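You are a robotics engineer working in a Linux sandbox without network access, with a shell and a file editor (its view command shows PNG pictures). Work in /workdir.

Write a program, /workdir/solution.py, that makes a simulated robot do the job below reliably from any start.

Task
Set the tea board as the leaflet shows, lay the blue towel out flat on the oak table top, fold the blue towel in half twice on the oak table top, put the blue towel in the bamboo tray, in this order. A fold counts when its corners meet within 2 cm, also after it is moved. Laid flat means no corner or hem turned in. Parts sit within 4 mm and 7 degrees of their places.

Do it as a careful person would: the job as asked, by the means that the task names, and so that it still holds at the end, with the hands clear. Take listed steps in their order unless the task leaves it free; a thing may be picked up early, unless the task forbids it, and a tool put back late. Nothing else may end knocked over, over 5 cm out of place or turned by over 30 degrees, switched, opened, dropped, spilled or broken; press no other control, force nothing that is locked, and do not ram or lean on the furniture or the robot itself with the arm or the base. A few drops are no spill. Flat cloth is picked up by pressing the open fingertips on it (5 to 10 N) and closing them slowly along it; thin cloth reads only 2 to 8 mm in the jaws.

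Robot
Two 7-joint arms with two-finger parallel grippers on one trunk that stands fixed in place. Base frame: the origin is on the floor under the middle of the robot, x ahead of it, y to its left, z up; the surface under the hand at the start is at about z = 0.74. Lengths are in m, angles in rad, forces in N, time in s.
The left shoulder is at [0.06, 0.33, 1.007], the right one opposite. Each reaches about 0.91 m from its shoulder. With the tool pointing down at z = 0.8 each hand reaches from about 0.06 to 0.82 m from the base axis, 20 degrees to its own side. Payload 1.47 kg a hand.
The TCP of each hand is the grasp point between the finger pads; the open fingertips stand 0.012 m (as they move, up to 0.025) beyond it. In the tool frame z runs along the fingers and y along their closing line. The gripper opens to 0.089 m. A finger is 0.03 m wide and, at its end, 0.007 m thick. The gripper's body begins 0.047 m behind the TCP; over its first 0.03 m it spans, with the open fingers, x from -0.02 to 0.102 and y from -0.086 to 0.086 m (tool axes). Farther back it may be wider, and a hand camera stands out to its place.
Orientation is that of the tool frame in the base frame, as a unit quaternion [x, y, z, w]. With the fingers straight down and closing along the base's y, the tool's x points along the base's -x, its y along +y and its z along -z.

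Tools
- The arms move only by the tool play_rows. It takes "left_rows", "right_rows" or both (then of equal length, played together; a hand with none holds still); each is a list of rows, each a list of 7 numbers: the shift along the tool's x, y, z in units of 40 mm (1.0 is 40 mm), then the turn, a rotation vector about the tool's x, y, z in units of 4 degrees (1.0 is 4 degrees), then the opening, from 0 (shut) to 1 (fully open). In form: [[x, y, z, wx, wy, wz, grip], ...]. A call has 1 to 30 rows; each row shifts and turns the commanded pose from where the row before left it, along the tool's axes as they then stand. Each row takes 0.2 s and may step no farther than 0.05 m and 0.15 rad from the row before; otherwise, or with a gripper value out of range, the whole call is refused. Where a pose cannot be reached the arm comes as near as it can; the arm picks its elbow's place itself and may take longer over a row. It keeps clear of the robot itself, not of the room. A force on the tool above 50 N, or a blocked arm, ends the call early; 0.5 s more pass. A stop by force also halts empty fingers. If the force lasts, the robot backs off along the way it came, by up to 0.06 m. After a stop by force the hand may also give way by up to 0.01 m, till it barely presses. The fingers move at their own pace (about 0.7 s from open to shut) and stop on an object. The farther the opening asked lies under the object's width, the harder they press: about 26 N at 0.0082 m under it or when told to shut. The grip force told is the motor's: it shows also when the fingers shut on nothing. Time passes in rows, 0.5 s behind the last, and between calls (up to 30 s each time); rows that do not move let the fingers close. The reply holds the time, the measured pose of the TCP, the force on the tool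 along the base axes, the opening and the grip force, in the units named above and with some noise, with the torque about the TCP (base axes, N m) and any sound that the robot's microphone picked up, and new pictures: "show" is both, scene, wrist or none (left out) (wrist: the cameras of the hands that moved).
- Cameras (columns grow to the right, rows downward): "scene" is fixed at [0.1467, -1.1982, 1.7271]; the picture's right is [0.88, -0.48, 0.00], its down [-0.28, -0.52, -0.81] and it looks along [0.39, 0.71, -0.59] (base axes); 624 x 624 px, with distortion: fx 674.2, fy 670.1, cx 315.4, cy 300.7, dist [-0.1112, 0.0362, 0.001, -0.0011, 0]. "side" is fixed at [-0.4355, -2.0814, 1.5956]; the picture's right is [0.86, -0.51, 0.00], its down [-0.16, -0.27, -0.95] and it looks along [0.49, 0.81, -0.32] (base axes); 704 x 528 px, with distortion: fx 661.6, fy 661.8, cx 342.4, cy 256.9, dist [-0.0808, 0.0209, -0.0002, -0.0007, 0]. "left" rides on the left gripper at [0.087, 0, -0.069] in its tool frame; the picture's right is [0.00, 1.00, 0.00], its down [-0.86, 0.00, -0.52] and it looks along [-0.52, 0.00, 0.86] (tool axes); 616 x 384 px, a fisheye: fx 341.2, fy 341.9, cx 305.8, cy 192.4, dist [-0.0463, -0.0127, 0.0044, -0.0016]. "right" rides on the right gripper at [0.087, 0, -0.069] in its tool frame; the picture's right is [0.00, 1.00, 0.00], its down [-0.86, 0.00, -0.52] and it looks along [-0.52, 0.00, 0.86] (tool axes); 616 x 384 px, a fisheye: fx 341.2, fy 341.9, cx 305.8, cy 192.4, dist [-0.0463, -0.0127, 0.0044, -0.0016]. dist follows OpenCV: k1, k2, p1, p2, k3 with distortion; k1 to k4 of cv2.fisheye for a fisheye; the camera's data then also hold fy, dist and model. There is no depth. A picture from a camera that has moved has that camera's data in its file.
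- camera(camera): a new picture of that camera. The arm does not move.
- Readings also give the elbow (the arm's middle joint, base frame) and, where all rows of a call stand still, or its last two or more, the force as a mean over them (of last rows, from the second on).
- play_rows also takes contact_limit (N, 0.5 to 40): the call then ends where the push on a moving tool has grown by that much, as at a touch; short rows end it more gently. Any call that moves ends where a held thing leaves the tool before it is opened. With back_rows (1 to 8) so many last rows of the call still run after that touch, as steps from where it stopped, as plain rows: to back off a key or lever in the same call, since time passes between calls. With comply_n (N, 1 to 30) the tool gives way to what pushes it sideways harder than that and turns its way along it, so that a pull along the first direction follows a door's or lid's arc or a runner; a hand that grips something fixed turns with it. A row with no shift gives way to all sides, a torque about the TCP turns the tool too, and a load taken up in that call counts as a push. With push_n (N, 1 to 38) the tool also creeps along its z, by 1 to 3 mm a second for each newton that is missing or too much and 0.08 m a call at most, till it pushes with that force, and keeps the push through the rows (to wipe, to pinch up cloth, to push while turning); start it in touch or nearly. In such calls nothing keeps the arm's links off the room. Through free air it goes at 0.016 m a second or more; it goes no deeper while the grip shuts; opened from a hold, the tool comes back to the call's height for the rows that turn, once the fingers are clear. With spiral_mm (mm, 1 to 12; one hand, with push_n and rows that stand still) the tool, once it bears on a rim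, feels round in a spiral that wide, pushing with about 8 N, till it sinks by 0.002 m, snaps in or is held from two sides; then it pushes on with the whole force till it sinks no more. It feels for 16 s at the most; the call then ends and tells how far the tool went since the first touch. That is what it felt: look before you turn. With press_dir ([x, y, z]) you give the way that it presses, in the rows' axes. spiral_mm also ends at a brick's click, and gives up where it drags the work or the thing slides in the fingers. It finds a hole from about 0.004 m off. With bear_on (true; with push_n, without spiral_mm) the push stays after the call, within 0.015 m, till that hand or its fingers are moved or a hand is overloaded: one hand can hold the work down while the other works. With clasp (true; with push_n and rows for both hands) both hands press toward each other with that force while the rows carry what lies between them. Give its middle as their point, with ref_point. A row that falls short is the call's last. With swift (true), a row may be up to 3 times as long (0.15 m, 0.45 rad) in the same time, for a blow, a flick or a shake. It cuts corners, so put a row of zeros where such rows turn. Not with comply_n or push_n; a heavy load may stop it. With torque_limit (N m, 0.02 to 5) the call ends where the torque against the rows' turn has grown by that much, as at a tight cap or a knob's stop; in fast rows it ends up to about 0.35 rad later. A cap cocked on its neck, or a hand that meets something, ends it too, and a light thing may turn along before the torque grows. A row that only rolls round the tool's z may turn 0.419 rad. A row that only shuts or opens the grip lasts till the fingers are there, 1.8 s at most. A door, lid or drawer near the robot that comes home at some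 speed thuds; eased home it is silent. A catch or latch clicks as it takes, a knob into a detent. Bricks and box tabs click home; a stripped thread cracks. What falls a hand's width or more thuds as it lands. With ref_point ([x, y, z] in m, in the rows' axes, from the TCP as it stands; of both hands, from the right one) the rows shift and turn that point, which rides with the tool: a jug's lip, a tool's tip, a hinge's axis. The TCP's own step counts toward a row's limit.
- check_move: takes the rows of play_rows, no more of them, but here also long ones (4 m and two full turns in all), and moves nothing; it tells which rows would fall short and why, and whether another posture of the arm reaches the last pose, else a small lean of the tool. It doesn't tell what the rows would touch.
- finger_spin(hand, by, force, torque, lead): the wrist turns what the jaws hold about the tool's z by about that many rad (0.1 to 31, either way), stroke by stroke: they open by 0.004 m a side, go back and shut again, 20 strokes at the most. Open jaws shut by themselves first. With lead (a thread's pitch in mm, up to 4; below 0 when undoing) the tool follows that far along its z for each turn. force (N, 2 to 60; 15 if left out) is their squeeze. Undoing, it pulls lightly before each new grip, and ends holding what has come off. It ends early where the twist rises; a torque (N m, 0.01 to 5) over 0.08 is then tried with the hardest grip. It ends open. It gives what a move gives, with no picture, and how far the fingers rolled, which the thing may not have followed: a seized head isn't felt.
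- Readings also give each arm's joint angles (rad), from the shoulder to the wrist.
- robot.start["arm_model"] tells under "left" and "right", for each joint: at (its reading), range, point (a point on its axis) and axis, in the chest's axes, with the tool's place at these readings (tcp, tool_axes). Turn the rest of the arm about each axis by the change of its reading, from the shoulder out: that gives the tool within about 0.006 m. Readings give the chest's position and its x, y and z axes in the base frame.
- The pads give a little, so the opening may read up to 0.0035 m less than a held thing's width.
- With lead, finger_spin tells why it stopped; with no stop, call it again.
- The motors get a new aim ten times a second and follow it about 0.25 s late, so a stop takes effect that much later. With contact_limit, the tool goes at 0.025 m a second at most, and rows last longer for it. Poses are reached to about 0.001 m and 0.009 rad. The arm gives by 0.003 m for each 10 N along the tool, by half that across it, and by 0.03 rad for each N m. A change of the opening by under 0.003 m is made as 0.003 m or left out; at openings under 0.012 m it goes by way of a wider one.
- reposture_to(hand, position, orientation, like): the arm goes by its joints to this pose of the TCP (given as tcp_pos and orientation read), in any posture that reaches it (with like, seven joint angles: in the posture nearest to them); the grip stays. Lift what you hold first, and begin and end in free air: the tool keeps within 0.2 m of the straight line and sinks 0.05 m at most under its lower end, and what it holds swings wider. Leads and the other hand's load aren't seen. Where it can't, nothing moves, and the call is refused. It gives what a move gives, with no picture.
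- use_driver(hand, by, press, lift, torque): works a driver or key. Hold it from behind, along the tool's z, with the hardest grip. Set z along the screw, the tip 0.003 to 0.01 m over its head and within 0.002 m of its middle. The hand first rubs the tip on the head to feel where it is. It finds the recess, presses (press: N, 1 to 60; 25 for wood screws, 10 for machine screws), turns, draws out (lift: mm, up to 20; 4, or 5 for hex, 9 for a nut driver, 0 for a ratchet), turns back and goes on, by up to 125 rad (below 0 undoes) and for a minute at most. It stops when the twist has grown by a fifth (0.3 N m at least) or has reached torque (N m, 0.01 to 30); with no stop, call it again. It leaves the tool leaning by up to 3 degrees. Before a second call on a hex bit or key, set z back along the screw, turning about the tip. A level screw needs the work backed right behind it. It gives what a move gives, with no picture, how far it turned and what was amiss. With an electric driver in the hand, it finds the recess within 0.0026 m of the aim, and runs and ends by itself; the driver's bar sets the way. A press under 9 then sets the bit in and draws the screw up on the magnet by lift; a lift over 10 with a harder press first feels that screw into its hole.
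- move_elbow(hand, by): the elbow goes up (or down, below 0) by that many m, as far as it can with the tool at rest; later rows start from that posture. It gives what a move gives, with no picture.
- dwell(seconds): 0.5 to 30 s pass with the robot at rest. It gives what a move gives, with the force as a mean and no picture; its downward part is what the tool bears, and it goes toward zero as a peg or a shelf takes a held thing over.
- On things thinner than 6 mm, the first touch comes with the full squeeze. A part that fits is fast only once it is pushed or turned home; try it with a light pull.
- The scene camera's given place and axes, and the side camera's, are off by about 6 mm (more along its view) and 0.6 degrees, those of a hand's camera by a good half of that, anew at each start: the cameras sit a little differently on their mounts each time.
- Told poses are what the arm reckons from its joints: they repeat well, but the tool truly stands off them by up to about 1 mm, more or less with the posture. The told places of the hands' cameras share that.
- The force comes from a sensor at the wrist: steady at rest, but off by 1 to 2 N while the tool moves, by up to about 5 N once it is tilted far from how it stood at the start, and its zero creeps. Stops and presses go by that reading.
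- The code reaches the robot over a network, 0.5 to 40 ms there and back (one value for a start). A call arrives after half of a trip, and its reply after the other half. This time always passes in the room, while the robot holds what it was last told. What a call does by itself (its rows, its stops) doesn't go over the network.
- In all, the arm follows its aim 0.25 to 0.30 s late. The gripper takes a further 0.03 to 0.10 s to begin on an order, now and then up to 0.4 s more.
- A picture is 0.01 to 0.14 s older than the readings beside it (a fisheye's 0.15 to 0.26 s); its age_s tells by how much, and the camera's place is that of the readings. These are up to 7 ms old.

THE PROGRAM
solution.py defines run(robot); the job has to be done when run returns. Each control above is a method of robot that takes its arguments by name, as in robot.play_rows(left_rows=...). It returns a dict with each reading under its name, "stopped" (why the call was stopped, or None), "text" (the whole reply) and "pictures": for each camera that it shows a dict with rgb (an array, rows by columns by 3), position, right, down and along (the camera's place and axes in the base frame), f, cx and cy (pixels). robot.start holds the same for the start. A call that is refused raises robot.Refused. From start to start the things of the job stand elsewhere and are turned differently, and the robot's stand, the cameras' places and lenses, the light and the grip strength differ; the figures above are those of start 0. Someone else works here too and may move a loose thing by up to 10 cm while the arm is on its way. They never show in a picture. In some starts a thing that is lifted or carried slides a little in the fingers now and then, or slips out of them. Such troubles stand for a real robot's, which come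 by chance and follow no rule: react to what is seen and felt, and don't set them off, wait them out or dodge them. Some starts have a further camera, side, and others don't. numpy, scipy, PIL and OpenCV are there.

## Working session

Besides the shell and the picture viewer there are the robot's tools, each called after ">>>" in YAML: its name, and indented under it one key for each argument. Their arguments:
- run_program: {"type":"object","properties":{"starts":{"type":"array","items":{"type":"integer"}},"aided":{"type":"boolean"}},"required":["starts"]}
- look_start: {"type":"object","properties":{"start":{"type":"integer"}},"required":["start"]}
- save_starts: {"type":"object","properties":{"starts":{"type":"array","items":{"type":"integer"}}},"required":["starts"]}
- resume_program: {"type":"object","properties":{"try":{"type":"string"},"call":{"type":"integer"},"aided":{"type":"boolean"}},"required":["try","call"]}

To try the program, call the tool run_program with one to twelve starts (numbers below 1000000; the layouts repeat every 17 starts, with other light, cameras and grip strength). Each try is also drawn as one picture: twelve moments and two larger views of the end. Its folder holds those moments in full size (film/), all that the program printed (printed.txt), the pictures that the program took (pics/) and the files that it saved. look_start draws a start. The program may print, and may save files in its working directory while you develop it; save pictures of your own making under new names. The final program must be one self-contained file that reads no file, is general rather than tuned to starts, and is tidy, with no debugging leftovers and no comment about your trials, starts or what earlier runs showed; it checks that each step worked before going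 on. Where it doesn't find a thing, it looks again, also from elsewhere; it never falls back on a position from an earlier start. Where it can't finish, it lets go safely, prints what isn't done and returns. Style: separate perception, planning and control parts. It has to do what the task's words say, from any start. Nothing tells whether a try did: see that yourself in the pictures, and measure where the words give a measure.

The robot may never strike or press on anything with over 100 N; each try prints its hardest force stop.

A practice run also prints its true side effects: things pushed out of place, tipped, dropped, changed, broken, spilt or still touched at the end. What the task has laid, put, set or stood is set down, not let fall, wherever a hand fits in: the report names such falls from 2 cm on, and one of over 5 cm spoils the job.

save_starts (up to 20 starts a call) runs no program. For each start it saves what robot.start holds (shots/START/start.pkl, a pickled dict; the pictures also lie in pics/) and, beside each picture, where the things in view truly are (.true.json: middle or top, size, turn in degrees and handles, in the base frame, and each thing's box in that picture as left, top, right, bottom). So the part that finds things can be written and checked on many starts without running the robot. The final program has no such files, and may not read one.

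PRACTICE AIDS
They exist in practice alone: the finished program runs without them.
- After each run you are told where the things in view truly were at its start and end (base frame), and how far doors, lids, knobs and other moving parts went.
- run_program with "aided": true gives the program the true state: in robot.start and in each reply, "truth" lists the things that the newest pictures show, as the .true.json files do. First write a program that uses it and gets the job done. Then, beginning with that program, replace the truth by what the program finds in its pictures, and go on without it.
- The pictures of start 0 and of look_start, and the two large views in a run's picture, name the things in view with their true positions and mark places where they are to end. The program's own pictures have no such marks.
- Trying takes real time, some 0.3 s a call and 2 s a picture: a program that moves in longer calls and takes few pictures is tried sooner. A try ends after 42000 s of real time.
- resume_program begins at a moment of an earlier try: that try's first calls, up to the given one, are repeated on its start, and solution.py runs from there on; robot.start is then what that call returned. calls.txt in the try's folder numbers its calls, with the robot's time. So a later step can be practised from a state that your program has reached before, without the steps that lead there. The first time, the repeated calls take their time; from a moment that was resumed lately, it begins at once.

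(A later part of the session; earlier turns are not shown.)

```bash
cd /workdir; cat parts/22_tea_sight.py
```

```text
# ---------------------------------------------------------------- perception: the tea set

def soft(x, width):
    return np.clip(0.5 + x / (2 * width), 0.0, 1.0)


def is_green(t):
    return soft(-0.2 - t[..., 1] + 0.5 * t[..., 2], 0.06)


def is_clay(t):
    return soft(t[..., 1] - 0.135, 0.04)


def is_grey(t):
    return soft(-0.1 - t[..., 1], 0.03) * soft(-0.17 - t[..., 2], 0.04) * (1 - is_green(t)) * (1 - is_blue(t))


def is_blue(t):
    return soft(-0.47 - t[..., 2], 0.05)


def is_dark_wood(t):
    return soft(-0.35 - t[..., 0], 0.15) * soft(t[..., 1] - 0.015, 0.025) * soft(-0.02 - t[..., 2], 0.03)


def is_oak(t):
    return soft(0.085 - abs(t[..., 1] - 0.01), 0.02) * soft(t[..., 2] + 0.11, 0.03) * soft(t[..., 0] + 0.9, 0.1)


@dataclass(frozen=True, eq=False)
class Kind:
    """A round part. Rims are (radius, height, change of tone outward); bands are
    (inner radius, outer radius, colour test, weight) at the first rim's height."""
    name: str
    radius: float
    height: float
    rims: tuple
    bands: tuple
    grip_width: float
    grip_height: float      # of the fingertips, over the part's foot


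LIGHTER, DARKER = (1.0, 0.0, 0.0), (-1.0, 0.0, 0.0)
POT = Kind("teapot", 0.043, 0.064, ((0.0241, 0.064, LIGHTER),),
           ((0.0, 0.036, is_clay, 1.0), (0.0, 0.02, lambda t: soft(-1.05 - t[..., 0], 0.3), 0.3)), 0.086, 0.012)
INFUSER = Kind("infuser", 0.030, 0.038, ((0.0297, 0.038, (0.0, 1.5, 1.5)), (0.0214, 0.038, LIGHTER)),
               ((0.02, 0.028, is_grey, 1.0), (0.033, 0.037, is_grey, -0.8)), 0.059, 0.029)
LID = Kind("lid", 0.029, 0.032, ((0.0294, 0.0085, (0.3, -2.5, 1.0)),),
           ((0.0, 0.026, is_clay, 1.0), (0.034, 0.039, is_clay, -0.8)), 0.014, 0.019)
CUP = Kind("cup", 0.024, 0.041, ((0.0207, 0.041, LIGHTER),),
           ((0.0, 0.021, is_green, 1.0), (0.03, 0.034, is_green, -0.5)), 0.048, 0.017)

BOARD_SIZE = np.array([0.259, 0.155])
BOARD_TOP, RING_TOP = 0.012, 0.017
POT_SEAT = np.array([-0.0685, 0.0])
CUP_SEATS = np.array([[0.0225, -0.0364], [0.0225, 0.0364], [0.089, -0.0364], [0.089, 0.0364]])
RINGS = [(POT_SEAT, 0.0317, 0.0376)] + [(seat, 0.0169, 0.023) for seat in CUP_SEATS]


@dataclass(eq=False)
class Thing:
    kind: Kind
    foot: np.ndarray        # the middle of its underside
    quality: float = 0.0
    spout: float = 0.0      # the teapot's only: the way that it points


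@dataclass
class Board:
    middle: np.ndarray      # on the table
    yaw: float              # from the teapot's seat toward the cups' seats
    quality: float = 0.0

    def point(self, local, height=BOARD_TOP):
        return at(self.middle[:2] + turned(local, self.yaw), self.middle[2] + height)


def spokes(count):
    angles = np.arange(count) * 2 * math.pi / count
    return np.stack([np.cos(angles), np.sin(angles)], -1)


def plane_grid(low, high, step):
    xs, ys = np.arange(low[0], high[0], step), np.arange(low[1], high[1], step)
    return np.stack(np.meshgrid(xs, ys, indexing="ij"), -1)


def part_outline(kind, foot, count=48):
    """Points on a part's rims, their outward normals and the changes of tone across them."""
    out = spokes(count)
    return (np.vstack([foot + at(out * radius, z) for radius, z, _ in kind.rims]),
            np.vstack([at(out, 0.0)] * len(kind.rims)),
            np.vstack([np.tile(change, (count, 1)) for _, _, change in kind.rims]))


def board_outline(board, eye, rings=RINGS):
    """Like part_outline; a wall that faces the eye ends at its foot, any other at its top."""
    pieces = []
    for seat, inner, outer in rings:
        out = spokes(32)
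        pieces.append((seat + out * inner, -out, BOARD_TOP, RING_TOP, DARKER))
        pieces.append((seat + out * outer, out, BOARD_TOP, RING_TOP, DARKER))
    for out in spokes(4):
        along = np.linspace(-0.45, 0.45, 20)[:, None] * left_of(out)
        pieces.append(((out / 2 + along) * BOARD_SIZE, np.tile(out, (20, 1)), 0.0, BOARD_TOP, LIGHTER))
    points, normals, changes = [], [], []
    for local, out, low, high, change in pieces:
        rim, normal = board.point(local, high), at(turned(out, board.yaw), 0.0)
        rim[np.sum((eye - rim) * normal, 1) > 0, 2] -= high - low
        points.append(rim)
        normals.append(normal)
        changes.append(np.tile(change, (len(rim), 1)))
    return np.vstack(points), np.vstack(normals), np.vstack(changes)


def find_edges(view, outline, reach):
    """The sharpest fitting edge along each normal: which points have one, its pixel, the
    normal in the picture, and how many points are in view."""
    points, normals, changes = outline
    across = view.project(points + normals * 0.001) - view.project(points - normals * 0.001)
    step = 0.002 * 0.5 / max(np.median(np.linalg.norm(across, axis=1)), 0.2)
    count = int(reach / step) + 4
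    offsets = np.arange(-count, count + 1) * step
    tones, seen = view.sample(points[:, None] + normals[:, None] * offsets[:, None])
    level = np.einsum("nkc,nc->nk", tones, changes)
    slope = (level[:, 4:] - level[:, :-4]) * (seen[:, 4:] & seen[:, :-4])
    best = np.argmax(slope[:, 1:-1], 1) + 1
    a, b, c = (slope[np.arange(len(best)), best + k] for k in (-1, 0, 1))
    shift = offsets[best + 2] + step * np.clip((a - c) / np.minimum(2 * (a - 2 * b + c), -1e-6), -0.5, 0.5)
    in_view = seen[:, count - 3:count + 4].all(1)
    found = np.flatnonzero(in_view & (b > 0.06) & (b >= a) & (b >= c))
    pixels = view.project(points + normals * shift[:, None])
    tangents = np.cross(UP, normals) * 0.001
    along = view.project(points + tangents) - view.project(points - tangents)
    across = np.stack([along[:, 1], -along[:, 0]], -1) / np.linalg.norm(along, axis=1)[:, None]
    return found, pixels[found], across[found], int(in_view.sum())


def fit_outline(views, outline_of, guess, spread, reaches=(0.005, 0.002)):
    """Fits the values behind outline_of(values, view) to the edges in the views. spread is how
    far each may stray from the guess. Returns them, and the share of the outline that fits."""
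    guess, spread = np.asarray(guess, float), np.asarray(spread, float)
    values, steps, quality = guess, np.zeros(len(guess)), 0.0
    for reach in reaches:
        edges = [find_edges(view, outline_of(values, view), reach) for view in views]

        def misses(trial):
            parts = []
            for view, (found, pixels, across, _) in zip(views, edges):
                points = outline_of(trial, view)[0][found]
                parts.append(np.sum((view.project(points) - pixels) * across, 1))
            return np.concatenate(parts)

        if sum(len(e[0]) for e in edges) < 12:
            return guess, 0.0
        steps = optimize.least_squares(lambda s: np.append(misses(guess + s * spread), 0.3 * s), steps,
                                       loss="cauchy", f_scale=0.6, max_nfev=15, xtol=1e-3, ftol=1e-3).x
        values = guess + steps * spread
        whole = len(views) * len(outline_of(values, views[0])[0])
        distance = min(norm(outline_of(values, view)[0].mean(0) - view.place) for view in views)
        leeway = max(1.3, 0.0008 * views[0].focal[0] / distance)
        quality = np.sum(abs(misses(values)) < leeway) / max(sum(e[3] for e in edges), 0.45 * whole)
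    return values, float(quality)


def fit_part(view, kind, foot, spread=(0.01, 0.01, 0.0), reaches=(0.005, 0.002)):
    """The part's exact place near foot; spread is how unsure that is along each axis."""
    foot, quality = fit_outline([view], lambda foot, _: part_outline(kind, foot), foot, spread, reaches)
    inner, outer, has_colour, _ = kind.bands[0]
    band = np.linspace(inner, outer, 4)[:, None, None] * spokes(16)
    tones, seen = view.sample(foot + at(band, kind.rims[0][1]))
    coloured = seen.any() and has_colour(tones)[seen].mean() > 0.4
    return Thing(kind, foot, quality if coloured else 0.0)


def find_parts(view, kind, z, low, high, most=4):
    """Parts of a kind that stand at the height z within a rectangle, the clearest first."""
    step = 0.002
    grid = plane_grid(np.subtract(low, 0.04), np.add(high, 0.04), step)
    tones, seen = view.sample(at(grid, z + kind.rims[0][1]))
    radius = np.linalg.norm(plane_grid((-0.04, -0.04), (0.041, 0.041), step), axis=-1)
    score = np.zeros(seen.shape, np.float32)
    for inner, outer, test, weight in kind.bands:
        band = ((radius >= inner) & (radius <= outer)).astype(np.float32)
        hits = cv2.filter2D((test(tones) * seen).astype(np.float32), -1, band / band.sum())
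        score += weight * hits
    peaks = np.argwhere((score == ndimage.maximum_filter(score, 15)) & (score > 0.45))
    things = []
    for i, j in sorted(peaks, key=lambda ij: -score[tuple(ij)])[:most + 6]:
        thing = fit_part(view, kind, at(grid[i, j], z), reaches=(0.009, 0.005, 0.002))
        inside = np.all(thing.foot[:2] >= low) and np.all(thing.foot[:2] <= high)
        if inside and thing.quality > 0.62 and all(norm(thing.foot - t.foot) > 0.03 for t in things):
            things.append(thing)
    return sorted(things, key=lambda t: -t.quality)[:most]


SPOUT_LINE = np.array([[0.048, 0.030], [0.053, 0.034], [0.058, 0.039], [0.061, 0.044], [0.064, 0.050], [0.066, 0.054]])
HANDLE_LINE = np.array([[0.046, 0.049], [0.052, 0.050], [0.059, 0.049], [0.065, 0.044], [0.068, 0.036],
                        [0.066, 0.027], [0.059, 0.021], [0.052, 0.020]])


def find_spout(views, foot):
    """The way that the teapot's spout points, and by how much it beats the opposite way."""
    line = np.vstack([SPOUT_LINE, HANDLE_LINE * [-1, 1]])
    ways = spokes(360)
    points = foot + at(ways[:, None] * line[:, :1], np.broadcast_to(line[:, 1], (360, len(line))))
    aside = at(np.stack([-ways[:, 1], ways[:, 0]], -1), 0.0)[:, None] * 0.008
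    scores = np.zeros(360)
    for view in views:
        tones, seen = view.sample(points)
        redness = np.clip(tones[..., 1] - 0.3 * tones[..., 2], 0.05, 0.3) / 0.25
        sight = points - view.place
        beside = np.cross(sight / np.linalg.norm(sight, axis=-1, keepdims=True), foot + 0.032 * UP - points)
        weight = seen * (np.linalg.norm(beside, axis=-1) > 0.043)
        scores += np.sum((redness - 0.7) * weight, 1) / len(line)
    scores = ndimage.gaussian_filter1d(scores, 2, mode="wrap")
    best = int(np.argmax(scores))
    rival = max(scores[(best + k) % 360] for k in range(30, 331))
    return wrap(math.radians(best)), float(scores[best] - rival)


def fit_board(views, board, rings=RINGS, reaches=(0.004, 0.002)):
    def outline(values, view):
        return board_outline(Board(at(values[:2], board.middle[2]), values[2]), view.place, rings)

    values, quality = fit_outline(views, outline, (*board.middle[:2], board.yaw), (0.01, 0.01, 0.05), reaches)
    return Board(at(values[:2], board.middle[2]), values[2], quality)


def find_board(view, z, low, high, rings=RINGS):
    """The board within a rectangle, or None. Dark wood gives its outline, the rings its front."""
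    step = 0.003
    grid = plane_grid(np.subtract(low, 0.16), np.add(high, 0.16), step)
    tones, seen = view.sample(at(grid, z + BOARD_TOP))
    wood = ((is_dark_wood(tones) * (1 - is_clay(tones)) - 0.8 * is_oak(tones) - is_grey(tones)) * seen).astype(np.float32)
    patch = plane_grid((-0.159, -0.159), (0.16, 0.16), step)
    candidates = []
    for yaw in np.radians(np.arange(0, 180, 4)):
        beyond = np.max(abs(turned(patch, -yaw)) - BOARD_SIZE / 2, -1)
        kernel = (beyond < 0) * (1.0 + 2.0 * (beyond > -0.012)) - 3.0 * ((beyond > 0) & (beyond < 0.012))
        score = cv2.filter2D(wood, -1, kernel.astype(np.float32), borderType=cv2.BORDER_CONSTANT)
        i, j = np.unravel_index(np.argmax(score), score.shape)
        candidates.append((score[i, j], grid[i, j], yaw))
    _, middle, yaw = max(candidates, key=lambda c: c[0])
    boards = [fit_board([view], Board(at(middle, z), yaw + flip), rings, (0.008, 0.004, 0.002)) for flip in (0, math.pi)]
    best = max(boards, key=lambda b: b.quality)
    return best if best.quality > 0.55 else None


def calibrate(views, board):
    """The camera's true seat on its mount and the board's place, from views of it from all round."""
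    def outline(values, view):
        view.remount(values[3:])
        return board_outline(Board(at(values[:2], board.middle[2]), values[2]), view.place)

    spread = (0.01, 0.01, 0.05) + (0.003,) * 3 + (0.008,) * 3
    values, quality = fit_outline(views, outline, (*board.middle[:2], board.yaw, *np.zeros(6)), spread,
                                  (0.007, 0.005, 0.003, 0.002))
    return values[3:], Board(at(values[:2], board.middle[2]), values[2], quality)
```

```bash
cd /workdir; cat parts/70_tea.py parts/60_station.py
```

```text
# ---------------------------------------------------------------- the job: the tea set

class TeaSet:
    """As the leaflet shows: the teapot in the big ring, with its spout to the left when seen
    from it toward the cups; then the infuser in it, the lid on that, and a cup in each small ring."""

    HAND = "right"
    LOOKOUTS = ((0.41, 0.02), (0.41, -0.36), (0.3, -0.2), (0.33, 0.1), (0.48, -0.52), (0.55, -0.15))
    FOOT_OVER_BOARD = {POT: 0.0, INFUSER: 0.028, LID: 0.059, CUP: 0.0}
    SEATED = 0.0025         # a part that stops higher than this over its seat has landed on an edge
    TRIES = 6

    def __init__(self, station):
        self.station, self.arms = station, station.arms
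        self.board = None
        self.loose, self.placed = [], []
        self.towel = np.zeros((0, 3))

    def run(self):
        for hand in SHOULDER:
            self.arms.reposture(hand, self.station.home(hand))
        self.survey(self.calibrate())
        for kind in (POT, INFUSER, LID):
            self.set_part(kind, POT_SEAT)
        for seat in sorted(CUP_SEATS, key=lambda seat: -self.board.point(seat)[0]):
            self.set_part(CUP, seat)

    # -- finding things

    def lookout(self, index):
        place = at(self.LOOKOUTS[index], self.station.z)
        pose = looking_at(place, 0.43, allowed_yaw(self.HAND, place, 0.0), 0.42)
        return self.station.look_from(self.HAND, pose, MAX_OPENING)

    def find_board(self):
        views = []
        for index in range(len(self.LOOKOUTS)):
            views.append(self.lookout(index))
            found = [find_board(view, self.station.z, MAP_LOW, MAP_HIGH) for view in views[-2:] if index > 0]
            if any(found):
                self.board = max(filter(None, found), key=lambda board: board.quality)
                return views
        raise Unfinished("the tea board was not found")

    def calibrate(self):
        """Looks at the board from all round, to learn how the camera sits on the hand.
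        Returns the views from the lookouts."""
        for _ in range(3):
            far = self.find_board()
            middle = self.board.point((0, 0))
            stands = ((allowed_yaw(self.HAND, middle, 0.0), 0.27, 0.0), (-1.57, 0.24, 0.3), (-3.14, 0.3, 0.6), (-4.6, 0.24, 0.1))
            near = [self.station.look_from(self.HAND, looking_at(middle, distance, yaw, tilt), ceiling=0.12)
                    for yaw, distance, tilt in stands]
            mount, board = calibrate(near + far[-2:], self.board)
            if all(fit_board([view], board).quality > 0.55 for view in near):
                self.station.mounts[self.HAND], self.board = mount, board
                for view in far:
                    view.remount(mount)
                return far
        raise Unfinished("the tea board could not be measured")

    def survey(self, views=()):
        """Finds the loose parts afresh, from more places as long as some are missing."""
        views, self.loose = list(views), []
        for index in range(len(self.LOOKOUTS)):
            if index >= len(views):
                views.append(self.lookout(index))
                self.follow_board(views[index])
            self.station.table.add(views[index], self.station.z)
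            self.station.table.add_under(board_points(self.board))
            self.note_parts(views[index])
            if index > 0 and not any(self.missing(kind) for kind in self.FOOT_OVER_BOARD):
                break
        self.towel = towel_points(views, self.station.z)
        self.station.table.add_under(np.vstack([self.towel] + [body_points(thing) for thing in self.loose]))
        for pot in (thing for thing in self.loose if thing.kind is POT):
            pot.spout, _ = find_spout(views, pot.foot)

    def missing(self, kind, among=None):
        among = self.loose + self.placed if among is None else among
        return (4 if kind is CUP else 1) - sum(thing.kind is kind for thing in among)

    def note_parts(self, view):
        """Adds what the view shows to the loose parts; of two at one place, the clearer is kept."""
        surface = ndimage.binary_dilation(self.station.table.surface(), np.ones((9, 9)))
        things = list(self.loose)
        for kind in (kind for kind in self.FOOT_OVER_BOARD if self.missing(kind, self.placed)):
            for thing in find_parts(view, kind, self.station.z, MAP_LOW, MAP_HIGH, 6):
                if self.over_board(thing.foot):
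                    top = view.slide_to(thing.foot + kind.height * UP, self.station.z + BOARD_TOP + kind.height)
                    thing = fit_part(view, kind, top - kind.height * UP)
                if surface[map_cells(thing.foot)]:
                    thing.quality += 0.3 * (kind is POT) - 0.3 * norm(thing.foot[:2] - view.place[:2])
                    things.append(thing)
        self.loose = []
        for thing in sorted(things, key=lambda thing: -thing.quality):
            apart = all(norm((thing.foot - other.foot)[:2]) > 0.6 * (thing.kind.radius + other.kind.radius)
                        for other in self.loose + self.placed)
            if apart and self.missing(thing.kind):
                self.loose.append(thing)

    def over_board(self, place):
        return bool(np.all(abs(turned(place[:2] - self.board.middle[:2], -self.board.yaw)) < BOARD_SIZE / 2))

    def free_rings(self, but=None):
        """The rings that nothing hides, leaving out the one at the place but."""
        hidden = [thing.foot for thing in self.placed] + ([] if but is None else [but])
        return [ring for ring in RINGS if all(norm((self.board.point(ring[0]) - h)[:2]) > 0.02 for h in hidden)]

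    def follow_board(self, view, but=None):
        """Measures the board anew, and tells if it has been moved; what stands on it has gone along."""
        rings = self.free_rings(but)
        here = fit_board([view], self.board, rings)
        found = here if here.quality > 0.45 else find_board(view, self.station.z, MAP_LOW, MAP_HIGH, rings)
        if found is None or (found is not here and found.quality < here.quality + 0.2):
            return False
        found.yaw = self.board.yaw + wrap(found.yaw - self.board.yaw, math.pi)
        shift = max(norm(found.point(seat) - self.board.point(seat)) for seat, _, _ in RINGS)
        print("   board", round(shift * 1000, 1), round(found.quality, 2))
        if norm(view.place - found.middle) > 0.3 and shift < 0.012:
            return False
        for thing in self.placed:
            local = turned(thing.foot[:2] - self.board.middle[:2], -self.board.yaw)
            thing.foot = at(found.point(local), thing.foot[2])
            thing.spout += found.yaw - self.board.yaw
        self.board = found
        return shift > 0.005

    def clutter(self, but=None):
        things = [body_points(thing) for thing in self.loose + self.placed if thing is not but]
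        return np.vstack(things + [board_points(self.board), self.towel, self.station.table.backdrop(self.station.z)])

    def seat_of(self, kind, local):
        if kind in (INFUSER, LID):
            return at(self.placed[-1].foot, self.board.point(local)[2] + self.FOOT_OVER_BOARD[kind])
        return self.board.point(local)

    def hover(self, thing, yaw):
        back = 0.04 * heading(yaw) if thing.kind is POT else np.zeros(2)
        pose = Pose(thing.foot + at(-back, thing.kind.height + 0.06), yaw)
        return self.station.look_from(self.HAND, pose, approach_opening(thing.kind), ceiling=0.15)

    def refind(self, thing, view, least=0.45):
        """Measures a part anew, if it is still near where it was."""
        found = fit_part(view, thing.kind, thing.foot)
        if found.quality < least:
            near = find_parts(view, thing.kind, thing.foot[2], thing.foot[:2] - 0.12, thing.foot[:2] + 0.12)
            others = [other for other in self.loose + self.placed if other is not thing and other.kind is thing.kind]
            near = [t for t in near if all(norm((t.foot - other.foot)[:2]) > 0.025 for other in others)]
            found = min(near, key=lambda t: norm(t.foot - thing.foot), default=None)
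        thing.quality = found.quality if found else 0.0
        if found:
            thing.foot = found.foot
        return found is not None

    def measure_pot(self, pot):
        """Tells the spout from the handle, from the side."""
        for _ in range(3):
            low, high = yaw_range(self.HAND, pot.foot)
            yaws = [yaw for yaw in wrap(pot.spout) + math.pi * np.arange(-2.5, 2) if low <= yaw <= high]
            yaw = min(yaws, key=lambda yaw: abs(yaw - self.arms.pose(self.HAND).yaw))
            view = self.station.look_from(self.HAND, looking_at(pot.foot + 0.04 * UP, 0.22, yaw, -0.15), ceiling=0.15)
            if not self.refind(pot, view):
                return False
            pot.spout, margin = find_spout([view], pot.foot)
            if margin > 0.08 and abs(wrap(pot.spout - yaw - math.pi / 2, math.pi)) < 0.7:
                return True
        return False

    # -- moving them

    def set_part(self, kind, local):
        for _ in range(self.TRIES):
            things = [thing for thing in self.loose if thing.kind is kind]
            if things:
                thing = min(things, key=lambda thing: norm(thing.foot - self.board.point(local)))
                if self.take_and_set(thing, local):
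                    self.loose.remove(thing)
                    self.placed.append(thing)
                    return
                if thing.quality > 0:
                    continue
            self.survey()
        raise Unfinished(f"the {kind.name} is not in its place")

    def take_and_set(self, thing, local):
        """One try. If it fails, thing.quality tells whether the thing's place is still known."""
        kind = thing.kind
        if kind is POT and not self.measure_pot(thing):
            return False
        take, put = plan_grip(self.HAND, thing, self.seat_of(kind, local), self.board.yaw + math.pi / 2,
                              self.clutter(but=thing), self.arms.pose(self.HAND).yaw)
        before = thing.foot
        if not self.refind(thing, self.hover(thing, take)) or norm(thing.foot - before) > 0.012:
            return False
        if not self.grip(thing, take):
            return False
        origin, gap = thing.foot, self.deliver(thing, local, put)
        if gap is None and self.holds(kind) and self.carry(thing, origin, take):
            self.lower(holding(kind, origin, take))
        self.let_go(kind)
        thing.quality = 0.0
        return gap is not None and self.is_seated(thing, local, sure=gap < self.SEATED)

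    def grip(self, thing, yaw):
        kind = thing.kind
        pose = holding(kind, thing.foot, yaw)
        over = pose.shifted(UP * (kind.height - kind.grip_height + 0.004))
        if self.arms.go(self.HAND, over.at_height(self.arms.pose(self.HAND).p[2]), over, rest=1, speed=0.15):
            self.arms.go(self.HAND, pose, speed=0.025, contact_limit=7)
        if norm(self.arms.pose(self.HAND).p - pose.p) < 0.004:
            self.arms.jaws({self.HAND: max(0.0, kind.grip_width - 0.012)})
            if self.holds(kind):
                return True
        self.let_go(kind)
        return False

    def holds(self, kind):
        return abs(self.arms.opening(self.HAND) - kind.grip_width + 0.001) < 0.005

    def deliver(self, thing, local, yaw):
        """Carries a held part to its seat, also if that has moved, and lowers it there.
        Returns how far above the seat it stopped, or None."""
        kind, start = thing.kind, self.arms.pose(self.HAND)
        spout_offset, in_hand = thing.spout - start.yaw, start.p[2] - thing.foot[2]
        for _ in range(3):
            if kind is POT:
                yaw += wrap(self.board.yaw + math.pi / 2 - spout_offset - yaw)
            if not self.carry(thing, self.seat_of(kind, local), yaw):
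                return None
            if self.follow_board(self.station.view(self.HAND), but=thing.foot):
                continue
            thing.foot, thing.spout = self.seat_of(kind, local), yaw + spout_offset
            fingers_on_pot = 0.008 if kind is INFUSER else 0.0
            gap = self.feel_into_seat(Pose(thing.foot + (in_hand + fingers_on_pot) * UP, yaw))
            return gap if self.holds(kind) else None
        return None

    def carry(self, thing, seat, yaw):
        """Brings a held part to just over a seat; False if it did not get there."""
        kind, start = thing.kind, self.arms.pose(self.HAND)
        clutter, in_hand = self.clutter(but=thing), holding(kind, np.zeros(3), yaw).p
        radius = 0.08 if kind is POT else max(kind.radius, kind.grip_width / 2 + 0.013) + 0.007
        end = seat + (0.052 if kind is INFUSER else 0.024) * UP
        way = plan_carry(start.p - in_hand, end, radius, clutter, self.station.table.surface())
        lengths = np.cumsum([1e-6] + [norm((b - a)[:2]) + 1e-6 for a, b in zip(way, way[1:])])
        poses = [holding(kind, foot, start.yaw + share * (yaw - start.yaw))
                 for foot, share in zip(way, (lengths - lengths[0]) / (lengths[-1] - lengths[0]))]
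        poses = keep_clear(poses, kind.grip_width, clutter) + [holding(kind, end, yaw)]
        arrived = self.arms.go(self.HAND, *poses, speed=0.16, rest=2)
        thing.foot = self.arms.pose(self.HAND).p - in_hand
        return arrived and self.holds(kind)

    def lower(self, goal, over=0.0):
        """Lowers the hand until its load touches; returns how far above the goal that was."""
        here = self.arms.pose(self.HAND)
        over = goal.at_height(max(here.p[2], goal.p[2] + over))
        self.arms.go(self.HAND, here.at_height(over.p[2]), over, rest=1, speed=0.05)
        self.arms.go(self.HAND, goal.shifted(-0.005 * UP), speed=0.015, contact_limit=3)
        print("   lower: ended", np.round((self.arms.pose(self.HAND).p - goal.p) * 1000, 1))
        return self.arms.pose(self.HAND).p[2] - goal.p[2]

    def feel_into_seat(self, goal):
        """Lowers a part; if it lands on an edge, tries a little to each side."""
        tries = [(self.lower(goal), goal)]
        for side in spokes(4):
            if tries[-1][0] < self.SEATED:
                break
            beside = goal.shifted(at(0.0016 * side, 0.0))
            tries.append((self.lower(beside, tries[-1][0] + 0.002), beside))
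        gap, best = min(tries, key=lambda tried: tried[0])
        return gap if best is tries[-1][1] else self.lower(best, tries[-1][0] + 0.002)

    def let_go(self, kind):
        self.arms.jaws({self.HAND: approach_opening(kind)})
        here = self.arms.pose(self.HAND)
        self.arms.go(self.HAND, here.shifted(UP * (kind.height - kind.grip_height + 0.01)), speed=0.1)

    def is_seated(self, thing, local, sure):
        """Looks at a part that was set down; unless it was felt to sit, the picture has to be clear."""
        view = self.hover(thing, self.arms.pose(self.HAND).yaw)
        self.follow_board(view, but=thing.foot)
        seat = self.seat_of(thing.kind, local)
        if not self.refind(thing, view, 0.25 if sure else 0.45):
            return False
        print("   seated:", thing.kind.name, np.round((thing.foot - seat) * 1000, 1), round(thing.quality, 2))
        miss = norm((thing.foot - seat)[:2])
        return miss < 0.004 if sure else miss < 0.002 and thing.quality > 0.8


# ---------------------------------------------------------------- the robot at its table

class Unfinished(Exception):
    """A step that could not be done."""


class Station:
    """The arms, their cameras and what is known of the table."""

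    TRAVEL = 0.2            # height over the table at which an empty hand is above everything

    def __init__(self, robot):
        self.robot = robot
        self.arms = Arms(robot)
        self.mounts = {"left": np.zeros(6), "right": np.zeros(6)}
        self.z = 0.74
        self.table = TableMap()

    def view(self, hand):
        picture = self.robot.camera(camera=hand)["pictures"][hand]
        return View(picture, self.arms.pose(hand), self.arms.opening(hand), self.mounts[hand])

    def travel(self, poses, openings=None, rest=0, ceiling=None):
        """Moves empty hands to poses, by way of a height that clears the things on the table."""
        level = self.z + (ceiling or self.TRAVEL)
        for hand in filter(self.arms.wound_up, poses):
            self.unwind(hand)
        for _ in range(2):
            starts = {hand: self.arms.pose(hand) for hand in poses}
            far = any(norm((pose.p - starts[hand].p)[:2]) > 0.02 or abs(pose.yaw - starts[hand].yaw) > 0.2
                      for hand, pose in poses.items())
            stops = [stop for stop in (starts, poses) if far and min(pose.p[2] for pose in stop.values()) < level - 0.005]
            ways = {hand: [stop[hand].at_height(max(level, stop[hand].p[2])) for stop in stops] + [pose]
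                    for hand, pose in poses.items()}
            ways = {hand: [within_reach(hand, pose) for pose in way] for hand, way in ways.items()}
            if self.arms.move(ways, speed=0.24, openings=openings, rest=rest):
                for hand in poses:
                    self.arms.raise_elbow(hand)
                return True
            for hand in poses:
                self.unwind(hand)
        return False

    def unwind(self, hand):
        """Draws an empty hand back into free air and gives its arm an easy posture there."""
        here, home = self.arms.pose(hand), self.home(hand)
        level, out = max(here.p[2], self.z + self.TRAVEL), (here.p - SHOULDER[hand])[:2]
        if not self.arms.go(hand, within_reach(hand, here.at_height(level))) and norm(out) < 0.36:
            roomier = Pose(at(SHOULDER[hand][:2] + 0.36 * unit(out), self.arms.pose(hand).p[2] + 0.02), home.yaw)
            if self.arms.go(hand, roomier, speed=0.025, contact_limit=4):
                self.arms.go(hand, roomier.at_height(level))
        self.arms.go(hand, replace(self.arms.pose(hand), p=(here.p + home.p) / 2).at_height(home.p[2]))
        self.arms.reposture(hand, home)

    def home(self, hand, aside=0.0):
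        place = np.array([0.36, SHOULDER[hand][1] + math.copysign(aside, SHOULDER[hand][1]), self.z + 0.3])
        return Pose(place, allowed_yaw(hand, place, self.arms.pose(hand).yaw))

    def look_from(self, hand, pose, opening=None, ceiling=None):
        self.travel({hand: pose}, None if opening is None else {hand: opening}, rest=2, ceiling=ceiling)
        return self.view(hand)
```

```bash
cd /workdir; cat parts/40_plan.py parts/50_control.py
```

```text
# ---------------------------------------------------------------- planning: room for the hand

EASY_STRETCH, FULL_STRETCH = 0.6, 0.635


def body_points(thing):
    """Points on a part's outside."""
    kind, rim = thing.kind, spokes(20)
    if kind is POT:
        line = np.vstack([SPOUT_LINE + [0.004, 0.003], (HANDLE_LINE + [0.004, 0.003]) * [-1, 1]])
        levels = ((0.035, 0.012), (0.043, 0.025), (0.041, 0.042), (0.032, 0.064), (0.015, 0.064))
        extra = [at(line[:, :1] * heading(thing.spout), line[:, 1])]
    elif kind is LID:
        levels, extra = ((0.029, 0.009), (0.018, 0.015), (0.007, 0.032)), []
    else:
        levels = [(kind.radius, kind.height * share) for share in (0.4, 0.7, 1.0)] + [(0.012, kind.height)]
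        extra = []
    return thing.foot + np.vstack([at(rim * radius, z) for radius, z in levels] + extra)


def board_points(board):
    local = plane_grid(-BOARD_SIZE / 2, BOARD_SIZE / 2 + 0.001, 0.01295).reshape(-1, 2)
    rings = [board.point(seat + spokes(20) * outer, RING_TOP) for seat, _, outer in RINGS]
    return np.vstack([board.point(local)] + rings)


def hand_boxes(opening):
    """The hand as boxes (low and high corner) in the tool's frame, for its side toward +y."""
    tip, half = finger_reach(opening), opening / 2
    return np.array([[[-0.015, half, tip - 0.014], [0.015, half + 0.007, tip]],
                     [[-0.015, half, tip - 0.036], [0.015, half + 0.011, tip - 0.014]],
                     [[-0.018, half, -0.047], [0.018, half + 0.03, tip - 0.036]],
                     [[-0.02, 0.0, -0.08], [0.04, max(0.06, half + 0.042), -0.047]],
                     [[0.04, 0.0, -0.12], [0.112, 0.027, -0.047]],
                     [[-0.07, 0.0, -0.26], [0.06, 0.06, -0.08]]])


def hand_room(pose, opening, clutter):
    """The least distance between the hand and any of the points."""
    local = (clutter[np.linalg.norm(clutter[:, :2] - pose.p[:2], axis=1) < 0.22] - pose.p) @ pose.axes
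    local[:, 1] = abs(local[:, 1])
    boxes = hand_boxes(opening)
    outside = np.maximum(boxes[:, 0] - local[:, None], local[:, None] - boxes[:, 1])
    gaps = np.linalg.norm(np.maximum(outside, 0), axis=-1) + np.minimum(outside.max(-1), 0)
    return float(gaps.min(initial=0.1))


def yaw_range(hand, place):
    """The yaws that the last joint allows with some to spare, over a place."""
    bearing = angle_of(place[:2] - SHOULDER[hand][:2])
    return (bearing - 6.0, bearing - 0.2) if hand == "right" else (bearing + 0.2, bearing + 6.0)


def allowed_yaw(hand, place, wish):
    return float(np.clip(wish, *yaw_range(hand, place)))


def wrist_allows(hand, pose):
    """Leaning uses up some of the last joint's range."""
    low, high = yaw_range(hand, pose.p)
    return low <= pose.yaw - norm(pose.lean) and pose.yaw + norm(pose.lean) <= high


def easy_posture(hand, pose):
    """Rough joint angles for a pose, with the elbow up and no joint near its end."""
    bearing, stretch = angle_of(pose.p[:2] - SHOULDER[hand][:2]), arm_stretch(hand, pose)
    mirror = 1 if hand == "right" else -1
    return [mirror * bearing, 3.6 * stretch - 1.5, 0.0, 3.6 - 3.7 * stretch, 0.0, 1.2,
            float(np.clip(mirror * (bearing - pose.yaw) - math.pi, -2.9, 2.9))]


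def arm_stretch(hand, pose):
    """How far the wrist is from the shoulder; the arm is straight at about 0.65."""
    along = pose.axes[:, 2]
    flange = pose.p - 0.247 * along - SHOULDER[hand]
    return norm(flange - 0.076 * unit(flange - (flange @ along) * along))


def within_reach(hand, pose):
    """The pose, drawn in toward the shoulder if the arm would be too straight there."""
    for _ in range(3):
        pose = pose.shifted(at(unit(SHOULDER[hand][:2] - pose.p[:2]), 0.0) * max(0.0, arm_stretch(hand, pose) - FULL_STRETCH))
    return pose


def looking_at(target, distance, yaw, tilt=CAMERA_TILT):
    """The pose from which the camera has the target in its middle; with the full tilt, from above."""
    pose = Pose(np.zeros(3), yaw, -heading(yaw) * tilt)
    return replace(pose, p=target - pose.axes @ (distance * CAMERA_AXES[2] + CAMERA_IN_TOOL))


# ---------------------------------------------------------------- planning: moving a part

def approach_opening(kind):
    return min(MAX_OPENING, kind.grip_width + (0.02 if kind is LID else 0.012))


def holding(kind, foot, yaw):
    return Pose(foot + UP * (kind.grip_height + finger_reach(kind.grip_width)), yaw)


def plan_grip(hand, thing, seat, spout, clutter, yaw_now):
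    """The yaws at which to take a part and to set it on its seat."""
    kind, opening = thing.kind, approach_opening(thing.kind)

    def options(foot, yaws):
        low, high = yaw_range(hand, foot)
        return [(yaw, min(0.012, hand_room(holding(kind, foot, yaw), opening, clutter)))
                for yaw in yaws if low <= yaw <= high]

    if kind is POT:
        askew = np.radians([0, -12, 12, -24, 24, -36, 36])
        yaws = (np.arange(-3, 4)[:, None] * math.pi + askew).ravel()
        pairs = [(a, b) for a in options(thing.foot, wrap(thing.spout) + yaws) for b in options(seat, wrap(spout) + yaws)
                 if abs(wrap((b[0] - a[0]) - (spout - thing.spout))) < 0.01]
    else:
        yaws = np.radians(np.arange(-400, 401, 10))
        pairs = itertools.product(options(thing.foot, yaws), options(seat, yaws))

    def merit(pair):
        (take, room), (put, room_after) = pair
        askew = abs(wrap(take - thing.spout, math.pi)) if kind is POT else 0.0
        return (2000 * min(room, room_after) + 500 * (room + room_after) - 20 * askew
                - abs(put - take) - 0.7 * abs(take - yaw_now))

    (take, _), (put, _) = max(pairs, key=merit)
    return take, put


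def plan_carry(start, end, radius, clutter, surface):
    """A way for a part's foot that keeps low, over the table and round things rather than over them,
    but leaves room for the part to slide a little in the fingers."""
    def height(a, b):
        span = b[:2] - a[:2]
        share = np.clip((clutter[:, :2] - a[:2]) @ span / max(span @ span, 1e-9), 0, 1)
        near = np.linalg.norm(clutter[:, :2] - a[:2] - share[:, None] * span, axis=1) < radius
        return max(start[2], clutter[near, 2].max(initial=0.0)) + 0.022

    def cost(way):
        legs = list(zip(way, way[1:]))
        return sum(norm(b[:2] - a[:2]) * (0.001 + height(a, b) - start[2]) for a, b in legs) + 0.0005 * len(legs)

    inland = ndimage.binary_erosion(surface, np.ones((17, 17)))[::5, ::5]
    stops = MAP_GRID[::5, ::5][inland]
    detour = np.linalg.norm(stops - start[:2], axis=1) + np.linalg.norm(stops - end[:2], axis=1)
    stops = stops[detour < norm(end[:2] - start[:2]) + 0.2]
    way = min([[start, end]] + [[start, at(stop, 0.0), end] for stop in stops], key=cost)
    heights = [height(a, b) for a, b in zip(way, way[1:])]
    heights[-1] = max(heights[-1], end[2])
    points = []
    for a, b, z in zip(way, way[1:], heights):
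        points += [at(a, z), at(b, z)]
    return points


def keep_clear(poses, opening, clutter):
    """Raises the level legs of a way until the hand has room all along them."""
    for i, (a, b) in enumerate(zip(poses, poses[1:])):
        if norm((b.p - a.p)[:2]) < 0.01:
            continue
        for _ in range(8):
            if all(hand_room(a.toward(b, t), opening, clutter) > 0.004 for t in np.linspace(0, 1, 16)):
                break
            a, b = a.shifted(0.01 * UP), b.shifted(0.01 * UP)
        poses[i], poses[i + 1] = a, b
    return poses


# ---------------------------------------------------------------- control

class Arms:
    """Turns poses into rows, and keeps the newest readings."""

    ROW_TIME = 0.2
    ROW_TURN = 0.145

    def __init__(self, robot):
        self.robot = robot
        self.reading = robot.start
        self.yaw = {"left": 0.0, "right": 0.0}
        self.grip = {hand: min(1.0, self.opening(hand) / MAX_OPENING) for hand in self.yaw}

    def pose(self, hand):
        axes = Rotation.from_quat(self.reading[hand + "_orientation"]).as_matrix()
        return Pose.from_axes(self.reading[hand + "_tcp_pos"], axes, self.yaw[hand])

    def opening(self, hand):
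        return self.reading[hand + "_opening"]

    def force(self, hand):
        return np.array(self.reading[hand + "_force"])

    def move(self, paths, speed=0.22, openings=None, rest=0, **options):
        """Takes the hands through their waypoints together; True if nothing stopped them."""
        tracks = {hand: [self.pose(hand)] for hand in paths}
        for goals in zip(*paths.values()):
            legs = [(tracks[hand][-1], goal) for hand, goal in zip(paths, goals)]
            count = max(self._rows_needed(a, b, speed) for a, b in legs)
            for hand, (a, b) in zip(paths, legs):
                tracks[hand] += [a.toward(b, (i + 1) / count) for i in range(count)]
        for hand, width in (openings or {}).items():
            self.grip[hand] = float(np.clip(width / MAX_OPENING, 0, 1))
        tracks = {hand: track + track[-1:] * rest for hand, track in tracks.items()}
        grips = {hand: [self.grip[hand]] * (len(track) - 1) for hand, track in tracks.items()}
        return self.play(tracks, grips, **options)

    def go(self, hand, *waypoints, opening=None, **options):
        openings = None if opening is None else {hand: opening}
        return self.move({hand: waypoints}, openings=openings, **options)

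    def jaws(self, openings, rows=1, before=0, after=0, shifts=None, **options):
        """Changes the openings evenly over some rows, while the hands rest or move by their shifts."""
        tracks, grips = {}, {}
        for hand, width in openings.items():
            first, last = self.grip[hand], float(np.clip(width / MAX_OPENING, 0, 1))
            shares = np.clip(np.arange(-before, rows + after + 1) / rows, 0, 1)
            grips[hand] = [float(np.clip(first + share * (last - first), 0, 1)) for share in shares[1:]]
            tracks[hand] = [self.pose(hand).shifted(share * (shifts[hand] if shifts else 0.0)) for share in shares]
            self.grip[hand] = last
        return self.play(tracks, grips, **options)

    def play(self, tracks, grips, **options):
        """Plays tracks of poses. Where an arm falls short, it tries again with its elbow raised."""
        done, total, setbacks = 0, len(next(iter(grips.values()))), 0
        while done < total:
            end = min(done + 30, total)
            rows = {hand + "_rows": [self._row(a, b, grip) for a, b, grip in
                                     zip(track[done:end], track[done + 1:], grips[hand][done:])]
                    for hand, track in tracks.items()}
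            self.reading = self.robot.play_rows(**rows, **options)
            reached = {hand: self._follow(hand, track, done, end) for hand, track in tracks.items()}
            if self.reading["stopped"]:
                return False
            short = [hand for hand in tracks if hand + " hand out of reach" in self.reading["text"]]
            if short:
                setbacks += 1
                if setbacks > 2:
                    return False
                for hand in short:
                    self.raise_elbow(hand, 0.0)
                end = min(min(reached.values()), total - 1)
                if not self._rejoin({hand: track[end] for hand, track in tracks.items()}):
                    return False
            done = end
        return True

    def raise_elbow(self, hand, leeway=0.13):
        """Turning the hand makes the elbow drift sideways and down; this brings it back."""
        pose = self.pose(hand)
        wrist = pose.p - 0.247 * pose.axes[:, 2] - SHOULDER[hand]
        elbow = np.array(self.reading[hand + "_elbow"]) - SHOULDER[hand]
        if abs(elbow[:2] @ left_of(unit(wrist[:2]))) > leeway:
            self.reading = self.robot.move_elbow(hand=hand, by=0.25)

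    def wound_up(self, hand):
        return max(abs(angle) for angle in self.reading[hand + "_joint angles"][0:5:2]) > 2.2

    def reposture(self, hand, pose):
        """Goes to a pose in free air by the joints, into an easy posture."""
        try:
            self.reading = self.robot.reposture_to(
                hand=hand, position=pose.p.tolist(), orientation=Rotation.from_matrix(pose.axes).as_quat().tolist(),
                like=easy_posture(hand, pose))
        except self.robot.Refused:
            return False
        self.yaw[hand] = pose.yaw
        return True

    def _follow(self, hand, track, first, last):
        """The index of the pose that the hand has come to; it also tells the yaw's whole turns."""
        here = self.pose(hand)
        index = min(range(last, first - 1, -1),
                    key=lambda i: norm(track[i].p - here.p) + 0.1 * abs(wrap(track[i].yaw - here.yaw)))
        self.yaw[hand] = track[index].yaw
        return index

    def _rejoin(self, poses):
        rows = {}
        for hand, goal in poses.items():
            steps = [self.pose(hand).toward(goal, t) for t in np.linspace(0, 1, 5)]
            rows[hand + "_rows"] = [self._row(a, b, self.grip[hand]) for a, b in zip(steps, steps[1:])]
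        self.reading = self.robot.play_rows(**rows)
        return not self.reading["stopped"] and "out of reach" not in self.reading["text"]

    def _rows_needed(self, a, b, speed):
        turn = abs(b.yaw - a.yaw) + norm(b.lean - a.lean)
        return max(1, math.ceil(norm(b.p - a.p) / (speed * self.ROW_TIME) - 0.02), math.ceil(turn / self.ROW_TURN))

    @staticmethod
    def _row(a, b, grip):
        shift = a.axes.T @ (b.p - a.p) / 0.04
        turn = Rotation.from_matrix(a.axes.T @ b.axes).as_rotvec() / math.radians(4)
        return [float(v) for v in (*shift, *turn, grip)]
```

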